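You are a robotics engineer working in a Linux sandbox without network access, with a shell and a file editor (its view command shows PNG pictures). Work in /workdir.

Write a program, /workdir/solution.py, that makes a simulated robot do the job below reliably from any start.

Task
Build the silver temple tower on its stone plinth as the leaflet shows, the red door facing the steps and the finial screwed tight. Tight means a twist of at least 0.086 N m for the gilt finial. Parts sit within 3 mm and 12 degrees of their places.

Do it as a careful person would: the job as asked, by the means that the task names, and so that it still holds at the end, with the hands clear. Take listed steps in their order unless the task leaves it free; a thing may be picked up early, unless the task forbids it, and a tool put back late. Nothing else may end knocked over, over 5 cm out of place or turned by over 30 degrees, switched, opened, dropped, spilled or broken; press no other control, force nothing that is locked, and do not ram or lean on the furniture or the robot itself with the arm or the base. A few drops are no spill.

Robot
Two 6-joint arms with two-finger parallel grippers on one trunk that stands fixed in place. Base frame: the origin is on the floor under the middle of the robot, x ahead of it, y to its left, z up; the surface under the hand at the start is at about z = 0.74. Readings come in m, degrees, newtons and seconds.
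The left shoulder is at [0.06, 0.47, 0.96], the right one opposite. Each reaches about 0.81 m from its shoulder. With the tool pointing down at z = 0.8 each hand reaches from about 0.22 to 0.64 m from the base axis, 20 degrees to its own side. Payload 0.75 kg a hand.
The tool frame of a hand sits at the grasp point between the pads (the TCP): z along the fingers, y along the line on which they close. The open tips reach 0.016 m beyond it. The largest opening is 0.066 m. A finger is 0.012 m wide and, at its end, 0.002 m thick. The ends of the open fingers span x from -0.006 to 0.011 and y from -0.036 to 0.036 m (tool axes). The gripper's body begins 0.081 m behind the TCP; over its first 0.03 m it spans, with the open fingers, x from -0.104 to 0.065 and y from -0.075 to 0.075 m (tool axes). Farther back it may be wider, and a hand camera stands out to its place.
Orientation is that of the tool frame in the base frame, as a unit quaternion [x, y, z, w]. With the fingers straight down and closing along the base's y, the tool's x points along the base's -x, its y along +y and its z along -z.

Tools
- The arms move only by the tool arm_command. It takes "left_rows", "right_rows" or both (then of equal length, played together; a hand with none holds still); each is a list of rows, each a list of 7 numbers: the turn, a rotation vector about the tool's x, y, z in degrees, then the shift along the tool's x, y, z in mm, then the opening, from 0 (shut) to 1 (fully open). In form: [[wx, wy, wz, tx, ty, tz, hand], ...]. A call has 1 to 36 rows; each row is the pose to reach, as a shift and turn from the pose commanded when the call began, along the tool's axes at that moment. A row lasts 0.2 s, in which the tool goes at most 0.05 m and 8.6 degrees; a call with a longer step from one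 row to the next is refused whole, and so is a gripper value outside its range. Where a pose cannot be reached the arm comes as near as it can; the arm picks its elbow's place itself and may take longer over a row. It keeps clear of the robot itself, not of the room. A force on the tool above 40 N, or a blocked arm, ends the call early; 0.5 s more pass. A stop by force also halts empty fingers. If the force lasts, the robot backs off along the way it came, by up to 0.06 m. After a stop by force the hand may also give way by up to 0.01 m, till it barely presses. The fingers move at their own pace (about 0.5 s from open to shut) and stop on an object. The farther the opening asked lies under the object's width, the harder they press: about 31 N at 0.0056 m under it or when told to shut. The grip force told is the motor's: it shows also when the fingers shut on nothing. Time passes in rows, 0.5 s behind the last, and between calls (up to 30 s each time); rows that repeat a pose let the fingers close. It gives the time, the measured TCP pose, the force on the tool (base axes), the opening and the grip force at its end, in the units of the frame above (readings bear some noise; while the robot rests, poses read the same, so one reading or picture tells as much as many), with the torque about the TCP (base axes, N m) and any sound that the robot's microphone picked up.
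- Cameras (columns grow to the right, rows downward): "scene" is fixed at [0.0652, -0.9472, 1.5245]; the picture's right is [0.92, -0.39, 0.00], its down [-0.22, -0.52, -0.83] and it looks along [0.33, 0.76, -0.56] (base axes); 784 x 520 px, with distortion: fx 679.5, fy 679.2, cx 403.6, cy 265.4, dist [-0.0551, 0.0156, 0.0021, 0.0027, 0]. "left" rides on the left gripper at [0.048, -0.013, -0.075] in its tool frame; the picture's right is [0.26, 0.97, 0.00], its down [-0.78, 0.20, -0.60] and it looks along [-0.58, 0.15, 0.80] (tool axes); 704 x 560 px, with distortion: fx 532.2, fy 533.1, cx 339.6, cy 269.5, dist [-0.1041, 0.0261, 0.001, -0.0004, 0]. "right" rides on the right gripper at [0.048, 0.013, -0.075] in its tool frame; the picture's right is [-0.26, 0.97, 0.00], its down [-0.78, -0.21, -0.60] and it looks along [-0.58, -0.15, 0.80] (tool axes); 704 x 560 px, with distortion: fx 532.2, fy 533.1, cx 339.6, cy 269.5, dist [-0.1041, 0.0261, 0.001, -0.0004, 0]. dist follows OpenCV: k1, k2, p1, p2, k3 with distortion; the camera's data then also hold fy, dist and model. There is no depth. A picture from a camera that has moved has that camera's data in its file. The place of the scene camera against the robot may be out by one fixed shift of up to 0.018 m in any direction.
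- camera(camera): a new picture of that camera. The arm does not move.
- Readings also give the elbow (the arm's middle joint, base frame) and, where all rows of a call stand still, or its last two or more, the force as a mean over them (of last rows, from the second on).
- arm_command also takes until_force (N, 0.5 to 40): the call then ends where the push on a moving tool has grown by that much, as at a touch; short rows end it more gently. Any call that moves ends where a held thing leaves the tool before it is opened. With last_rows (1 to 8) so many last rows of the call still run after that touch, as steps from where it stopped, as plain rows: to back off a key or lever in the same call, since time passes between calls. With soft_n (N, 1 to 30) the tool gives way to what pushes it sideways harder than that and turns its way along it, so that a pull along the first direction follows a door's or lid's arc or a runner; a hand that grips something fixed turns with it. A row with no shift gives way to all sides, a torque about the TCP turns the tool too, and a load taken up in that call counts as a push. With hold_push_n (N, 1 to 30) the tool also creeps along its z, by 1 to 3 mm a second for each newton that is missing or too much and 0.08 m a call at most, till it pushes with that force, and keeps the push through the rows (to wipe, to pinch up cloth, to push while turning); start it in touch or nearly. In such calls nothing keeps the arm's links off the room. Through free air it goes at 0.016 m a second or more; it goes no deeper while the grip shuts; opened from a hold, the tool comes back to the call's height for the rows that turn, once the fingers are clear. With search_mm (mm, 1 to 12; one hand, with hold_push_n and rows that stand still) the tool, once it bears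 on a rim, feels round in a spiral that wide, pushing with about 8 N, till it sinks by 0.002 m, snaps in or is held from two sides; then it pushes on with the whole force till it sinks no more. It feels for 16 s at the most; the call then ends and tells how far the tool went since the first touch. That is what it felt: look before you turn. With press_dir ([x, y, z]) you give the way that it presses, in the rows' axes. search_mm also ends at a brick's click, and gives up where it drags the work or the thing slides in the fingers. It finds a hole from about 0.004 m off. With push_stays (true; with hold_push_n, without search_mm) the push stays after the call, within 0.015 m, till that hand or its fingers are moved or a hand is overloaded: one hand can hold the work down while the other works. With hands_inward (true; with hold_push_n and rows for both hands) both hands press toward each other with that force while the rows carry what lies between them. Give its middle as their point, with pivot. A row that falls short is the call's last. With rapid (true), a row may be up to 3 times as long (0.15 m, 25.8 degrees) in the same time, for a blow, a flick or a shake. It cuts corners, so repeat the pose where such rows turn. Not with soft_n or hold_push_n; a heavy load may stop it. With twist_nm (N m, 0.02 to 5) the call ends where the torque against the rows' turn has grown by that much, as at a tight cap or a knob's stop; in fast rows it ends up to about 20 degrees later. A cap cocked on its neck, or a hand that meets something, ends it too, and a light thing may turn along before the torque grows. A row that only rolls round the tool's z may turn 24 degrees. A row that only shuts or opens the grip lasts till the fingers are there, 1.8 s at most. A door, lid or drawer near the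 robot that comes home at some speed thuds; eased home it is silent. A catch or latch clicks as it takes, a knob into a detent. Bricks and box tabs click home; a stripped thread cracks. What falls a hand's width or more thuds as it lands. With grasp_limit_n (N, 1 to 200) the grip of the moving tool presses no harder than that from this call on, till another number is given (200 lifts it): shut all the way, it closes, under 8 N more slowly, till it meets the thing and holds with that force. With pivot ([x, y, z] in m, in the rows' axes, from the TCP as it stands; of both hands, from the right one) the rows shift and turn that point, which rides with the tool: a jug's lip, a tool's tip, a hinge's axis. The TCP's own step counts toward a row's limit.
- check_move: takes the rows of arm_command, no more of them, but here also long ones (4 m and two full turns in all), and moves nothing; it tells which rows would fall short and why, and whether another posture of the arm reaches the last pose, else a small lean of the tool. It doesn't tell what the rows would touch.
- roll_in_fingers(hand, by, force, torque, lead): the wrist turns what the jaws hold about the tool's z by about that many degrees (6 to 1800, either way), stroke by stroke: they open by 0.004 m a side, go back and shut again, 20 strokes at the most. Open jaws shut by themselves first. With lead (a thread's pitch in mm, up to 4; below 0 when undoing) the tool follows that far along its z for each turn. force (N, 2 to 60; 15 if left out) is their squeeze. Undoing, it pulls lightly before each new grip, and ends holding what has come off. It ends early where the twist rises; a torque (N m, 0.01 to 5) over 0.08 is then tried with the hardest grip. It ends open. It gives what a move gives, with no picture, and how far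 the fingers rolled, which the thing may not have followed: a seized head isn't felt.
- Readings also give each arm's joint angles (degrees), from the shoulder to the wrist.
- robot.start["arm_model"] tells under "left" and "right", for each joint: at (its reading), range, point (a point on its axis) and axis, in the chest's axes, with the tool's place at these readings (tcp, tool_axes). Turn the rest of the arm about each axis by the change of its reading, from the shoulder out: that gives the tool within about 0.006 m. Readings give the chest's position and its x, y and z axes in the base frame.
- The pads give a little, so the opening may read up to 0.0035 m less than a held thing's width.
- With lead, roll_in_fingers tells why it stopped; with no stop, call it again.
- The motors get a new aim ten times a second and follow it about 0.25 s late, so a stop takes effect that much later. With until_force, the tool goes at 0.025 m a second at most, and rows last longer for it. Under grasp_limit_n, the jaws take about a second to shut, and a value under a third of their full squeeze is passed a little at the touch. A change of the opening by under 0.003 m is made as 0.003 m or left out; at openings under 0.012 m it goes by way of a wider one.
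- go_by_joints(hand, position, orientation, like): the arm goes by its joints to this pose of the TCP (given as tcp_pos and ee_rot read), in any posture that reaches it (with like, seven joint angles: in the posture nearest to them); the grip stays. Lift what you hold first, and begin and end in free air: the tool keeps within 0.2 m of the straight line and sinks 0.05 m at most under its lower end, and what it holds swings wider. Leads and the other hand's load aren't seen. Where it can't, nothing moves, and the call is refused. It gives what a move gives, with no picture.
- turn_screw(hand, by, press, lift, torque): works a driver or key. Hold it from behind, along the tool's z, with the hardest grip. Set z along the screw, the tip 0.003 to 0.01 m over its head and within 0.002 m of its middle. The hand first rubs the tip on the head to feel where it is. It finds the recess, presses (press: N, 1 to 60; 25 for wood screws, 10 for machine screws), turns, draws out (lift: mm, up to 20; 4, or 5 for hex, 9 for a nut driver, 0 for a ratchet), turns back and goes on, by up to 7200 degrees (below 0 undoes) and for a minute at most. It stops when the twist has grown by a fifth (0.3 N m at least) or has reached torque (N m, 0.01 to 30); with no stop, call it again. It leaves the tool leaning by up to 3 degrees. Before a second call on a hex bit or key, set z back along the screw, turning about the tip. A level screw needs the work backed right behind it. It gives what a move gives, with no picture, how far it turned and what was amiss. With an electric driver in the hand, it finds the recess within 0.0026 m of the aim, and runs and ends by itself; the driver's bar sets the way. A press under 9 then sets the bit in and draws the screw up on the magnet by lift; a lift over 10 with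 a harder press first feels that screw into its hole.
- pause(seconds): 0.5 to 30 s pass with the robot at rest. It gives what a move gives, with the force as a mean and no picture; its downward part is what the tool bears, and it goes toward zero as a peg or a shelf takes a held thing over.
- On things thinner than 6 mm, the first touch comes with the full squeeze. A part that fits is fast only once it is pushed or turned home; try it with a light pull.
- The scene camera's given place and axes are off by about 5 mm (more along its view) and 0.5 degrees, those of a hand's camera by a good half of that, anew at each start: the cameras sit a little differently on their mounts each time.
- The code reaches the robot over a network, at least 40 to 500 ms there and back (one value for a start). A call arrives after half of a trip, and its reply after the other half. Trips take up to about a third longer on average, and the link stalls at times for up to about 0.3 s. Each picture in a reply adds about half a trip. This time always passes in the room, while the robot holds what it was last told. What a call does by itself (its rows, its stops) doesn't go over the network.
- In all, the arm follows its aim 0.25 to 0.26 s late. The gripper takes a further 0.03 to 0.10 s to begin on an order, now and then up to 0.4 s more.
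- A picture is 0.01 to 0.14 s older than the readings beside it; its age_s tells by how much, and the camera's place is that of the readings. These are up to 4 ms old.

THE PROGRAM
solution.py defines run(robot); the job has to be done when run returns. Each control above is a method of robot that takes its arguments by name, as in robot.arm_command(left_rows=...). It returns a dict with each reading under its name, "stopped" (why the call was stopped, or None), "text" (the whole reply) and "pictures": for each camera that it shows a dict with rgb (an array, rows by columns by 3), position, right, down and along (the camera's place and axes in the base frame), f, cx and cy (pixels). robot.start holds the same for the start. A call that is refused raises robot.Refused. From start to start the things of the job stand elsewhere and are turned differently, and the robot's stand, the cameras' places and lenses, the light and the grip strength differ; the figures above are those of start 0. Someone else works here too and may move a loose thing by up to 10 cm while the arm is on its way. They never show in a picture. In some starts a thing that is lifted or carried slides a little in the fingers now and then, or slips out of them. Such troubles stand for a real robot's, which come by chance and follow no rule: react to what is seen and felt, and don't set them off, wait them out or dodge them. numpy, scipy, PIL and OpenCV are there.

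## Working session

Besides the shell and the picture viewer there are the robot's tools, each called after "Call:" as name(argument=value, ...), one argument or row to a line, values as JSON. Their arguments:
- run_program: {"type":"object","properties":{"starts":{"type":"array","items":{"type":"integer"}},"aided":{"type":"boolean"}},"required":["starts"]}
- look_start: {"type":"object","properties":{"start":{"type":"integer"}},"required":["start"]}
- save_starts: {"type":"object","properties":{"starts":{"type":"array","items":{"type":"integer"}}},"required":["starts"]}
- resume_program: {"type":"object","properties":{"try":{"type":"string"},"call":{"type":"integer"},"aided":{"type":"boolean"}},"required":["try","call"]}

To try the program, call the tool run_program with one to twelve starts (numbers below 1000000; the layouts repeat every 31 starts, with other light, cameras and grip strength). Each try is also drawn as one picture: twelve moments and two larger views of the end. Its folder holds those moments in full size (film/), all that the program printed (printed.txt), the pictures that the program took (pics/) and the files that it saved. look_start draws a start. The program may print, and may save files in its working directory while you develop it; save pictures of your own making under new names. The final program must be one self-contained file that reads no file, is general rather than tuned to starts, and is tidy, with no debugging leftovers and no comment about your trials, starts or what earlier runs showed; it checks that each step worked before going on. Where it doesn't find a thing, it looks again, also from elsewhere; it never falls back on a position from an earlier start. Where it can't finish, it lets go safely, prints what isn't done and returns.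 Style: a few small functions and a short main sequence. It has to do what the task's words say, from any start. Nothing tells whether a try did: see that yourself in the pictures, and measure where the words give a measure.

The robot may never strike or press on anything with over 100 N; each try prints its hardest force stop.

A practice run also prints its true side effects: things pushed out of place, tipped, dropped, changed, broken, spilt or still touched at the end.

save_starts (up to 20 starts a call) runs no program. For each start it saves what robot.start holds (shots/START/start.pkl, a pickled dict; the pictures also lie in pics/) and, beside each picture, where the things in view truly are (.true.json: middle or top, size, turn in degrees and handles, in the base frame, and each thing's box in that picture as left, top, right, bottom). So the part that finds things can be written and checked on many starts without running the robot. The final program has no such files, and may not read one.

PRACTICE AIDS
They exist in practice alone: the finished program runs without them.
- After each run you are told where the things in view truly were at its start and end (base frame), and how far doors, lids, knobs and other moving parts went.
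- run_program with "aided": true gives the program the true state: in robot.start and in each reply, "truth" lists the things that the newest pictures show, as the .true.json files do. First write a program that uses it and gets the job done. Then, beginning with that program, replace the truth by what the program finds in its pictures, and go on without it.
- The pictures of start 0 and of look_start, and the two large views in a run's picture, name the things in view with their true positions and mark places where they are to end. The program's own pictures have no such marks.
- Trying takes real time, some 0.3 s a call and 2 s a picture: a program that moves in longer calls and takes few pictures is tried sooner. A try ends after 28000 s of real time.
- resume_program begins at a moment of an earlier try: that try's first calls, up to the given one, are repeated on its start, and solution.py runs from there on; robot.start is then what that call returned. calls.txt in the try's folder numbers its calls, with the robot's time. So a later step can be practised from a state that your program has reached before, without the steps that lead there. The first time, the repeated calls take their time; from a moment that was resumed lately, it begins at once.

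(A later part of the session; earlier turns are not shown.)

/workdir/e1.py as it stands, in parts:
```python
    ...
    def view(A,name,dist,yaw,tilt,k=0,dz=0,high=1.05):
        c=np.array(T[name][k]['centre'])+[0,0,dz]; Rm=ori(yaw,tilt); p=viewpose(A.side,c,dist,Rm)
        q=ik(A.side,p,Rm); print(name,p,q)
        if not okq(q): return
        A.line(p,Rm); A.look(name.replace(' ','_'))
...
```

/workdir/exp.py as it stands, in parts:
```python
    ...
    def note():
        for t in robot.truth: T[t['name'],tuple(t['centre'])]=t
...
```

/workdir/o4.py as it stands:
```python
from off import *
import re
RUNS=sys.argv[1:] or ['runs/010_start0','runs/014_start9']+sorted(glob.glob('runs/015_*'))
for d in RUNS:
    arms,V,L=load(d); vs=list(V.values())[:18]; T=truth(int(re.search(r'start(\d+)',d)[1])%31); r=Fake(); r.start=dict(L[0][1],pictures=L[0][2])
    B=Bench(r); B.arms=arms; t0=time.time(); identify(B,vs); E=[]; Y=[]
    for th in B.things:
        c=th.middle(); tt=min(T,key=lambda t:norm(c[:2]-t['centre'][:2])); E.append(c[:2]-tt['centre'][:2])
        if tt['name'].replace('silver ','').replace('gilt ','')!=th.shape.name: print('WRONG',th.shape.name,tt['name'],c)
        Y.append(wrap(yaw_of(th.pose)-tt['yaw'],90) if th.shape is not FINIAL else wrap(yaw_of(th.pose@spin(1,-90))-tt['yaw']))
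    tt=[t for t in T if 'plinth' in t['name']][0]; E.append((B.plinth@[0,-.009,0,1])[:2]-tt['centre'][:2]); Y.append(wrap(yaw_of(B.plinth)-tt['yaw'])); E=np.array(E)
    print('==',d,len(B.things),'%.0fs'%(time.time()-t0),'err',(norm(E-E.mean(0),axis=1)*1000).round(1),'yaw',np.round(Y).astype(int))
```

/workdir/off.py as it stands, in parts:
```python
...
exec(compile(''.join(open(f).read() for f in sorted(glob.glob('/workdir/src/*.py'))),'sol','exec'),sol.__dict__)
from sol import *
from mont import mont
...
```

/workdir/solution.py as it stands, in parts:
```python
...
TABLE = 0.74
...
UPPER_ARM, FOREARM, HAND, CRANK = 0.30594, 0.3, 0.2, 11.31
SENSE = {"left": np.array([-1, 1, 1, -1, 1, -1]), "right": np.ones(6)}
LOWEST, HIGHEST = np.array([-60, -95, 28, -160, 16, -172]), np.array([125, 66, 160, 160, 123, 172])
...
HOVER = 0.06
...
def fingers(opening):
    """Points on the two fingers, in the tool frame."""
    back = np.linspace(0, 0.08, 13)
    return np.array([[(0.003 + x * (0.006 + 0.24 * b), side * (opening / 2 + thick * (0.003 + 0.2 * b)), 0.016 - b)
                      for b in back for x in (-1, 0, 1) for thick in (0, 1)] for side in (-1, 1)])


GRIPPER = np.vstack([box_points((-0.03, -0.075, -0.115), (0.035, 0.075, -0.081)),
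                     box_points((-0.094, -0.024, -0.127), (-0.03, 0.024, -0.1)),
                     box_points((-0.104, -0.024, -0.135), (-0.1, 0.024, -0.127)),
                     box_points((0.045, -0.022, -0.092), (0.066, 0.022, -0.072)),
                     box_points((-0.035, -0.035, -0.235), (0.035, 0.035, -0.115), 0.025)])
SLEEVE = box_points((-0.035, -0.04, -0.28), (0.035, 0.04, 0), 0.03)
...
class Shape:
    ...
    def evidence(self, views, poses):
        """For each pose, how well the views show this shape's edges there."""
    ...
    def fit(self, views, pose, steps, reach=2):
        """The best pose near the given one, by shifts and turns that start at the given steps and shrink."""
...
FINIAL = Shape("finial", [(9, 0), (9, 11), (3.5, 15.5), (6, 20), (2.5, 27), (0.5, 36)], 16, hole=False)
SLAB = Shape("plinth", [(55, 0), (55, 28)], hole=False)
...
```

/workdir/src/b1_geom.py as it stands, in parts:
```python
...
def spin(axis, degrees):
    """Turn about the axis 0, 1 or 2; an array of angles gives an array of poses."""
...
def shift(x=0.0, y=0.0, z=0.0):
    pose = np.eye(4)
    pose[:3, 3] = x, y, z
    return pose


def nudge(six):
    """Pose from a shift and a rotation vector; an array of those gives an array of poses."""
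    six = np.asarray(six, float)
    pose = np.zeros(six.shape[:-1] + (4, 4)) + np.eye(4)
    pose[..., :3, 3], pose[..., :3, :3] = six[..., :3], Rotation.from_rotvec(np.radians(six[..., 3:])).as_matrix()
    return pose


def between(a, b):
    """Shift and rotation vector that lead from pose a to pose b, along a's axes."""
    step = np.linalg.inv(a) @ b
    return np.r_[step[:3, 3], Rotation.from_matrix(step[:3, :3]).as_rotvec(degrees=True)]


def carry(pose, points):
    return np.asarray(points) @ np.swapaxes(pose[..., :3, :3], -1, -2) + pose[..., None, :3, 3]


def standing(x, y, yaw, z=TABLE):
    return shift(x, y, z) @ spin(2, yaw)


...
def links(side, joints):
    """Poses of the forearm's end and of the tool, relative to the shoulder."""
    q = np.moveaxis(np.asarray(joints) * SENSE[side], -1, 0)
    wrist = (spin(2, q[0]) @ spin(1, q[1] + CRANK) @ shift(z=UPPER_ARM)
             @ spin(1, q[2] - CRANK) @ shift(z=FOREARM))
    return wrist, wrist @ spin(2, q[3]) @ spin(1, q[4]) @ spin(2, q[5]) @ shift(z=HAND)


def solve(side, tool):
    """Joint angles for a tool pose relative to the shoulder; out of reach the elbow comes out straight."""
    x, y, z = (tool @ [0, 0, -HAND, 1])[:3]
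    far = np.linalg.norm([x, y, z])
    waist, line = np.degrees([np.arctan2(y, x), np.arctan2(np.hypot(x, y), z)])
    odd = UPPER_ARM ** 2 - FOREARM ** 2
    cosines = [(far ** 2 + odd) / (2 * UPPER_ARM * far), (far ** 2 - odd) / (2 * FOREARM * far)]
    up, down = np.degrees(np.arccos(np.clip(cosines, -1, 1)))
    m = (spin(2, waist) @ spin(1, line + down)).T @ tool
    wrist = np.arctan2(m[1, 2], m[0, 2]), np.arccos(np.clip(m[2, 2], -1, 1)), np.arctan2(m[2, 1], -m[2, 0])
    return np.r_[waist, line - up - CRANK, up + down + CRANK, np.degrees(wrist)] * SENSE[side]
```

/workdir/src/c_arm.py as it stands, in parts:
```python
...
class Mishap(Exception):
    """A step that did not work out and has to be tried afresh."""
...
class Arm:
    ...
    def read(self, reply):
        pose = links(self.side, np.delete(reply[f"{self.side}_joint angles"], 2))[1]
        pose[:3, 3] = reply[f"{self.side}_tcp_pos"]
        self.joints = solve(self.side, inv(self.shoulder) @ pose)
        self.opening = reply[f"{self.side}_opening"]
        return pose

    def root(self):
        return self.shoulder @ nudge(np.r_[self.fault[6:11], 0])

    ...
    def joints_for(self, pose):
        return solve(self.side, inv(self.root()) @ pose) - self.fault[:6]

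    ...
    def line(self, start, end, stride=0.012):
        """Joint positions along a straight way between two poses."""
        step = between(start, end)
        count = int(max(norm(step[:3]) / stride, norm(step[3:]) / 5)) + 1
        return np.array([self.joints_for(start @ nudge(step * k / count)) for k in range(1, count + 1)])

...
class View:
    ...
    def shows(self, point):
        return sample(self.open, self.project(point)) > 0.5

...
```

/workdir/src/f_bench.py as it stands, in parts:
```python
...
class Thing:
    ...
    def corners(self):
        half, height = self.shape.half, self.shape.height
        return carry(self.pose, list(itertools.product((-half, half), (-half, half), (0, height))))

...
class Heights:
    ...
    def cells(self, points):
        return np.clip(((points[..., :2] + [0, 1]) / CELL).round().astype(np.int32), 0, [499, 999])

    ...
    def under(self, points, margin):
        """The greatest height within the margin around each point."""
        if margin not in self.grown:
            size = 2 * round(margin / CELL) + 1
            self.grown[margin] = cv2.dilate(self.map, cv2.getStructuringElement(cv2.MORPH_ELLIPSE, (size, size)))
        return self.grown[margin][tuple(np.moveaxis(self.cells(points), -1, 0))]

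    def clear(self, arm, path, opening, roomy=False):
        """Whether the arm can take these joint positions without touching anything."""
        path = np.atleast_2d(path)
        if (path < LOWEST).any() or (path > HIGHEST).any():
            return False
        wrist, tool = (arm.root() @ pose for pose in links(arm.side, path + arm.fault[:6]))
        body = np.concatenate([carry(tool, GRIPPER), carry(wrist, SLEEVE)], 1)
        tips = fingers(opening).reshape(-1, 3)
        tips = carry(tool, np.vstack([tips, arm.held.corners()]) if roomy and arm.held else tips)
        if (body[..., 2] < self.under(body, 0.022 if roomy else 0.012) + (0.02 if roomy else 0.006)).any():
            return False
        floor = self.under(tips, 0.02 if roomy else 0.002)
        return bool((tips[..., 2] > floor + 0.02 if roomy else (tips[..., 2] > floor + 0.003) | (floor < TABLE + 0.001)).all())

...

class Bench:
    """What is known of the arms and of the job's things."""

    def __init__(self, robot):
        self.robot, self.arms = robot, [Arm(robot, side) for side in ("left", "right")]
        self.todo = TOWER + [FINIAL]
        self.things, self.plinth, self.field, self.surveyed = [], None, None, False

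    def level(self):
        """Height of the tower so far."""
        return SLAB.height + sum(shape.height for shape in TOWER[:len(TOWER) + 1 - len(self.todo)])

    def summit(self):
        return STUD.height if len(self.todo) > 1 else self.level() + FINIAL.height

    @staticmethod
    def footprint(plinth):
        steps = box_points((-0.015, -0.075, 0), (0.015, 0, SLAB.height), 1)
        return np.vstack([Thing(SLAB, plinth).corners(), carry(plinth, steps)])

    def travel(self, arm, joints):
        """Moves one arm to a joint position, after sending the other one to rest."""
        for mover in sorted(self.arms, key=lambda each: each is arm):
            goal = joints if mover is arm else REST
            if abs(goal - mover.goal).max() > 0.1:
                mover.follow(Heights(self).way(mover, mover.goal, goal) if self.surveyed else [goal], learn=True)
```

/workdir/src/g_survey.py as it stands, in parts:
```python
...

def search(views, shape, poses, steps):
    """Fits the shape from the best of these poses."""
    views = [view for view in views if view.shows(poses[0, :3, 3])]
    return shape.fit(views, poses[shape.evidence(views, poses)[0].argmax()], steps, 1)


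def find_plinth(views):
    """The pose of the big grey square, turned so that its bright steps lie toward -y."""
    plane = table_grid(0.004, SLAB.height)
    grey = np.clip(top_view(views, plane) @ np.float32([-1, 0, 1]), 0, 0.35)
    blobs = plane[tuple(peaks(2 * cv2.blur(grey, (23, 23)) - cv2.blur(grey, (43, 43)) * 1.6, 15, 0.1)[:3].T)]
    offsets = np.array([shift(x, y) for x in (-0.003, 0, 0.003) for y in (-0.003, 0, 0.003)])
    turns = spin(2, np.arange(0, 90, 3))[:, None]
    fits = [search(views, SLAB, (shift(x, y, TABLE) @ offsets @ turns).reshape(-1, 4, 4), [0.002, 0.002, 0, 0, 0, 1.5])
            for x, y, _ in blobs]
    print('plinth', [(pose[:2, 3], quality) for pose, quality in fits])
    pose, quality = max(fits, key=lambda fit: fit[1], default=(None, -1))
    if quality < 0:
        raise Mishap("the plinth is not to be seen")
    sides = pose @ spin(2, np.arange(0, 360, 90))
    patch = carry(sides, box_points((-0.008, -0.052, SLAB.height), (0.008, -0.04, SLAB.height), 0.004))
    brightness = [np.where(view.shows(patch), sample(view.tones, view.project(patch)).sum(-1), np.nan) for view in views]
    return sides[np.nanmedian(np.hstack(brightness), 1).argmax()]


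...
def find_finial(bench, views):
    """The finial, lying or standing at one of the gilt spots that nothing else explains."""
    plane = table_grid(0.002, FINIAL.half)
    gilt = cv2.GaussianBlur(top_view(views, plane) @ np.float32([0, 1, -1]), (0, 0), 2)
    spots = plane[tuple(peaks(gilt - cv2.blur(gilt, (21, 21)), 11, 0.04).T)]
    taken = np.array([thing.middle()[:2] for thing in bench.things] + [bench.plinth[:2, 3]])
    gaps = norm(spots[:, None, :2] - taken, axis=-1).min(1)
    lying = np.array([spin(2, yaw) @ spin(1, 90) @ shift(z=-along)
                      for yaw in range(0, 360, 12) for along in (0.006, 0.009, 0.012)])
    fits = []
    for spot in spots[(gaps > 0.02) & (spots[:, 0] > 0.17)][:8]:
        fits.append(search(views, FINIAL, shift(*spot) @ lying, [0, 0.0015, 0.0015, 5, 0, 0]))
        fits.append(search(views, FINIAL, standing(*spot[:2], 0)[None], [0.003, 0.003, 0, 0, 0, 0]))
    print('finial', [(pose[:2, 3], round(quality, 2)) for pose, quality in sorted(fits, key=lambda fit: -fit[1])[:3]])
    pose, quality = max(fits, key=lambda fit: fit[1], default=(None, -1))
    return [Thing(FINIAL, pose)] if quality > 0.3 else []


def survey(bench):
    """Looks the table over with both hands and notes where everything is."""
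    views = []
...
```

```bash
cd /workdir; cp -r src src_ctx2; python3 - <<'E'
import re
def sub(f,a,b):
    s=open(f).read(); assert s.count(a)==1,(f,a,s.count(a)); open(f,'w').write(s.replace(a,b))
s=open('src/b1_geom.py').read(); i=s.index('def solve')
open('src/b1_geom.py','w').write(s[:i]+'''def solve(side, tool):
    """Joint angles for tool poses relative to the shoulder; out of reach the elbow comes out straight."""
    x, y, z = np.moveaxis((tool @ [0, 0, -HAND, 1])[..., :3], -1, 0)
    far, odd = norm([x, y, z], axis=0), UPPER_ARM ** 2 - FOREARM ** 2
    waist, line = np.degrees([np.arctan2(y, x), np.arctan2(np.hypot(x, y), z)])
    cosines = [(far ** 2 + odd) / (2 * UPPER_ARM * far), (far ** 2 - odd) / (2 * FOREARM * far)]
    up, down = np.degrees(np.arccos(np.clip(cosines, -1, 1)))
    m = np.moveaxis(spin(1, -line - down) @ spin(2, -waist) @ tool, (-2, -1), (0, 1))
    wrist = np.arctan2(m[1, 2], m[0, 2]), np.arccos(np.clip(m[2, 2], -1, 1)), np.arctan2(m[2, 1], -m[2, 0])
    return np.stack([waist, line - up - CRANK, up + down + CRANK, *np.degrees(wrist)], -1) * SENSE[side]


def leeway(joints):
    """How far the joints are from their nearest limit."""
    return np.minimum(joints - LOWEST, HIGHEST - joints).min(-1)

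''')
sub('src/b1_geom.py','''    pose = np.eye(4)
    pose[:3, 3] = x, y, z
''','''    pose = np.zeros(np.broadcast(x, y, z).shape + (4, 4)) + np.eye(4)
    pose[..., 0, 3], pose[..., 1, 3], pose[..., 2, 3] = x, y, z
''')
sub('src/b1_geom.py','step = np.linalg.inv(a) @ b','step = inv(a) @ b')
sub('src/c_arm.py','''        return np.array([self.joints_for(start @ nudge(step * k / count)) for k in range(1, count + 1)])''','''        return self.joints_for(start @ nudge(np.linspace(0, step, count + 1)[1:]))''')
s=open('src/f_bench.py').read(); i=s.index('    def clear('); j=s.index('class Bench')
open('src/f_bench.py','w').write(s[:i]+'''    def clear(self, arm, joints, opening, roomy=False):
        """For each joint position, whether the arm can take it without touching anything."""
        fine = leeway(joints) > 0
        wrist, tool = (arm.root() @ pose for pose in links(arm.side, joints[fine] + arm.fault[:6]))
        body = np.concatenate([carry(tool, GRIPPER), carry(wrist, SLEEVE)], 1)
        tips = fingers(opening).reshape(-1, 3)
        tips = carry(tool, np.vstack([tips, arm.held.corners()]) if roomy and arm.held else tips)
        (wide, high), (near, over) = ((0.022, 0.02), (0.02, 0.02)) if roomy else ((0.012, 0.006), (0.002, 0))
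        fine[fine] = ((body[..., 2] > self.under(body, wide) + high).all(1)
                      & (tips[..., 2] > self.under(tips, near) + over).all(1))
        return fine

    def ease(self, arm, tools, opening, rise=HOVER):
        """For each tool pose, how freely the arm comes down to it from that much higher; 0 where it cannot."""
        joints = arm.joints_for(shift(z=np.linspace(0, rise, int(rise / 0.08) + 2))[:, None] @ tools)
        ease = np.clip(leeway(joints).min(0), 0, 12) * (np.ptp(joints, axis=0).max(-1) < 90)
        for level in joints:
            ease[ease > 0] *= self.clear(arm, level[ease > 0], opening)
        return ease

    def way(self, arm, start, end):
        """Joint positions of a clear way, by lifting the arm at both ends as far as is needed."""
        def leg(a, b, roomy):
            return self.clear(arm, np.linspace(a, b, int(abs(b - a).max() / 1.5) + 2)[1:], arm.grip, roomy).all()

        def exits(joints):
            lifted = joints + [[waist, -lift, bend, 0, 0, 0] for lift, bend, waist in itertools.product(
                (0, 6, 14, 25, 40), (0, 12, -12), (0, 8, -8))]
            return [via for via in lifted[self.clear(arm, lifted, arm.grip, True)] if leg(joints, via, False)][:16]

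        pairs = itertools.product(exits(start), exits(end))
        for a, b in sorted(pairs, key=lambda pair: abs(pair[0] - start).sum() + abs(pair[1] - end).sum()):
            if leg(a, b, True):
                return [a, b, end]
        raise Mishap(f"no clear way for the {arm.side} arm")


'''+s[j:])
sub('src/f_bench.py','''        return self.grown[margin][tuple(np.moveaxis(self.cells(points), -1, 0))]''','''        return self.grown[margin][tuple(np.moveaxis(self.cells(points), -1, 0))]''')
sub('src/g_survey.py','''    for spot in spots[(gaps > 0.02) & (spots[:, 0] > 0.17)][:8]:
        fits.append(search(views, FINIAL, shift(*spot) @ lying, [0, 0.0015, 0.0015, 5, 0, 0]))
        fits.append(search(views, FINIAL, standing(*spot[:2], 0)[None], [0.003, 0.003, 0, 0, 0, 0]))
    print('finial', [(pose[:2, 3], round(quality, 2)) for pose, quality in sorted(fits, key=lambda fit: -fit[1])[:3]])
    pose, quality = max(fits, key=lambda fit: fit[1], default=(None, -1))
    return [Thing(FINIAL, pose)] if quality > 0.3 else []
''','''    for spot in spots[(gaps > 0.02) & (spots[:, 0] > 0.17)][:8]:
        shown, poses = [view for view in views if view.shows(spot)], shift(*spot) @ lying
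        total, seen = FINIAL.evidence(shown, poses)
        for pose, quality in (FINIAL.fit(shown, poses[total.argmax()], [0, 0.0015, 0.0015, 5, 0, 0], 1),
                              FINIAL.fit(shown, standing(*spot[:2], 0), [0.003, 0.003, 0, 0, 0, 0])):
            fits.append((pose, (quality - np.mean(total / (seen + 1))) * len(shown) ** 0.5))
    note('finial', [(pose[:2, 3], round(score, 2)) for pose, score in sorted(fits, key=lambda fit: -fit[1])[:3]])
    pose, score = max(fits, key=lambda fit: fit[1], default=(None, 0))
    return [Thing(FINIAL, pose)] if score > 1.3 else []
''')
sub('src/g_survey.py','''def search(views, shape, poses, steps):
    """Fits the shape from the best of these poses."""
    views = [view for view in views if view.shows(poses[0, :3, 3])]
    return shape.fit(views, poses[shape.evidence(views, poses)[0].argmax()], steps, 1)


''','')
sub('src/g_survey.py','''    offsets = np.array([shift(x, y) for x in (-0.003, 0, 0.003) for y in (-0.003, 0, 0.003)])
    turns = spin(2, np.arange(0, 90, 3))[:, None]
    fits = [search(views, SLAB, (shift(x, y, TABLE) @ offsets @ turns).reshape(-1, 4, 4), [0.002, 0.002, 0, 0, 0, 1.5])
            for x, y, _ in blobs]
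    print('plinth', [(pose[:2, 3], quality) for pose, quality in fits])
''','''    dx, dy, yaw = np.mgrid[-0.009:0.01:0.003, -0.009:0.01:0.003, 0:90:3].reshape(3, -1)
    fits = []
    for blob in blobs:
        shown, poses = [view for view in views if view.shows(blob)], standing(blob[0] + dx, blob[1] + dy, yaw)
        fits.append(SLAB.fit(shown, poses[SLAB.evidence(shown, poses)[0].argmax()], [0.0015, 0.0015, 0, 0, 0, 1.5]))
    note('plinth', [(pose[:2, 3] - blob[:2], blob[:2], round(quality, 2)) for blob, (pose, quality) in zip(blobs, fits)])
''')
E
cat > build.sh <<'E'
#!/bin/bash
# no args: final build (debug lines with note( are stripped); with args: debug build
cd /workdir; export LC_ALL=C
if [ -z "$1" ]; then cat src/*.py | grep -v '^ *note(' > solution.py; else cat src/*.py dbg.py "$@" > solution.py; fi
python3 lint.py solution.py && wc -l solution.py
E
sed -i "s/^from sol import \*/sol.note=lambda *a: print('   ',*a)\nfrom sol import */" off.py
OMP_NUM_THREADS=1 python3 o4.py
```

```text
    plinth [(array([-0.0011,  0.0006]), array([0.408, 0.02 ]), np.float64(0.69)), (array([ 0.016 , -0.0051]), array([0.716, 0.176]), np.float64(-0.07)), (array([-0.0134,  0.0067]), array([0.16 , 0.392]), np.float64(-0.6))]
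    finial [(array([ 0.4489, -0.0931]), np.float64(3.32)), (array([ 0.4541, -0.0908]), np.float64(2.29)), (array([0.3565, 0.4454]), np.float64(1.53))]
== runs/010_start0 13 18s err [0.5 0.7 0.6 0.5 0.7 0.3 0.4 0.6 0.5 0.7 0.1 0.4 0.3 0.3] yaw [ 1 -1  0  0  0 -2  0 -1  0  1  0  0  0  0]
    plinth [(array([-0.0018, -0.0012]), array([0.348, 0.176]), np.float64(0.57)), (array([-0.0098, -0.0137]), array([0.12, 0.38]), np.float64(-0.61)), (array([ 0.0029, -0.001 ]), array([0.12 , 0.192]), np.float64(-0.65))]
    finial [(array([0.2249, 0.0019]), np.float64(2.56)), (array([0.223 , 0.0086]), np.float64(1.82)), (array([ 0.2817, -0.338 ]), np.float64(1.18))]
== runs/014_start9 13 16s err [0.3 0.3 0.5 0.6 0.5 0.4 0.4 0.5 0.3 0.4 0.5 0.6 0.4 0.9] yaw [ 0 -2  0  0  0  0  0  1  0  0  0 -1  0  0]
    plinth [(array([ 0.0084, -0.0051]), array([0.548, 0.04 ]), np.float64(0.91)), (array([-0.0162,  0.0098]), array([0.212, 0.548]), np.float64(-0.42)), (array([0.0029, 0.0111]), array([0.748, 0.184]), np.float64(-0.36))]
    finial [(array([0.4142, 0.1125]), np.float64(2.55)), (array([0.4084, 0.1091]), np.float64(1.74)), (array([0.4091, 0.4943]), np.float64(1.43))]
== runs/015_start47 13 20s err [0.5 0.2 1.4 0.9 0.4 1.2 0.7 1.3 1.8 1.3 1.2 1.3 0.7 0.7] yaw [0 0 0 0 0 1 0 3 0 2 0 0 0 0]
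    plinth [(array([-0.0108,  0.0019]), array([0.288, 0.256]), np.float64(0.61)), (array([ 0.0065, -0.0096]), array([0.688, 0.116]), np.float64(-0.17)), (array([-0.0099,  0.0079]), array([0.156, 0.428]), np.float64(-0.7))]
    finial [(array([0.6062, 0.1179]), np.float64(2.19)), (array([0.3525, 0.3959]), np.float64(1.5)), (array([0.3516, 0.4714]), np.float64(1.24))]
== runs/015_start51 13 22s err [2.8 1.3 2.6 1.7 0.7 0.9 1.1 2.3 2.5 0.4 2.  1.9 2.3 3.6] yaw [ 1  1  0 -1  0  1  1  1  0 -2  0  0  2  1]
    plinth [(array([0.0058, 0.004 ]), array([0.34 , 0.032]), np.float64(0.7)), (array([-0.0091,  0.0072]), array([0.12 , 0.436]), np.float64(-0.74)), (array([-0.0033, -0.0046]), array([ 0.12 , -0.048]), np.float64(-0.67))]
    finial [(array([0.4466, 0.3085]), np.float64(2.38)), (array([0.4481, 0.3014]), np.float64(1.54)), (array([ 0.2732, -0.3028]), np.float64(1.16))]
== runs/015_start55 13 20s err [0.8 0.4 0.4 0.5 0.3 0.4 0.1 0.1 0.3 0.3 0.4 0.5 0.2 0.8] yaw [ 0 -2  0  0  0  5  0 -1  0  0 -1 -1  1  0]
    plinth [(array([ 0.0088, -0.001 ]), array([ 0.556, -0.028]), np.float64(0.86)), (array([-0.016 , -0.0019]), array([0.2  , 0.476]), np.float64(-0.42)), (array([ 0.0092, -0.0086]), array([0.696, 0.168]), np.float64(-0.22))]
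    finial [(array([ 0.4408, -0.2028]), np.float64(2.37)), (array([ 0.448 , -0.2004]), np.float64(1.35)), (array([0.4   , 0.4969]), np.float64(1.12))]
== runs/015_start58 13 21s err [2.3 1.6 0.6 2.9 1.2 2.4 0.9 2.1 1.8 0.9 0.5 0.7 1.5 1.5] yaw [ 1  0  1 -1  0  1  0  0  1  0  0  0  1  0]
    plinth [(array([0.0005, 0.0033]), array([0.58 , 0.052]), np.float64(0.8)), (array([ 0.0066, -0.0119]), array([0.744, 0.152]), np.float64(-0.16)), (array([-0.0138,  0.009 ]), array([0.212, 0.548]), np.float64(-0.74))]
    finial [(array([0.4123, 0.3237]), np.float64(2.53)), (array([0.4122, 0.3168]), np.float64(1.88)), (array([0.6968, 0.1944]), np.float64(0.76))]
== runs/015_start73 13 18s err [1.  0.1 1.3 1.1 0.6 1.1 1.1 0.4 1.  1.5 0.6 1.9 1.2 1.1] yaw [-1  1  0  0  0  1  1  2  0  1 -1  0  1  0]
    plinth [(array([ 0.0087, -0.009 ]), array([0.476, 0.072]), np.float64(0.79)), (array([0.0118, 0.0046]), array([ 0.748, -0.132]), np.float64(0.04)), (array([-0.0166,  0.0147]), array([0.204, 0.444]), np.float64(-0.32))]
    finial [(array([ 0.4123, -0.0644]), np.float64(2.48)), (array([ 0.4076, -0.0599]), np.float64(1.61)), (array([ 0.3641, -0.3081]), np.float64(1.49))]
== runs/015_start92 13 18s err [0.9 1.4 1.7 2.  1.9 2.5 1.7 1.6 0.8 2.  2.5 1.7 1.6 0.6] yaw [ 0 -1 -1  0 -1 -1 -1  1  0 -1  0 -1 -1  0]
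```

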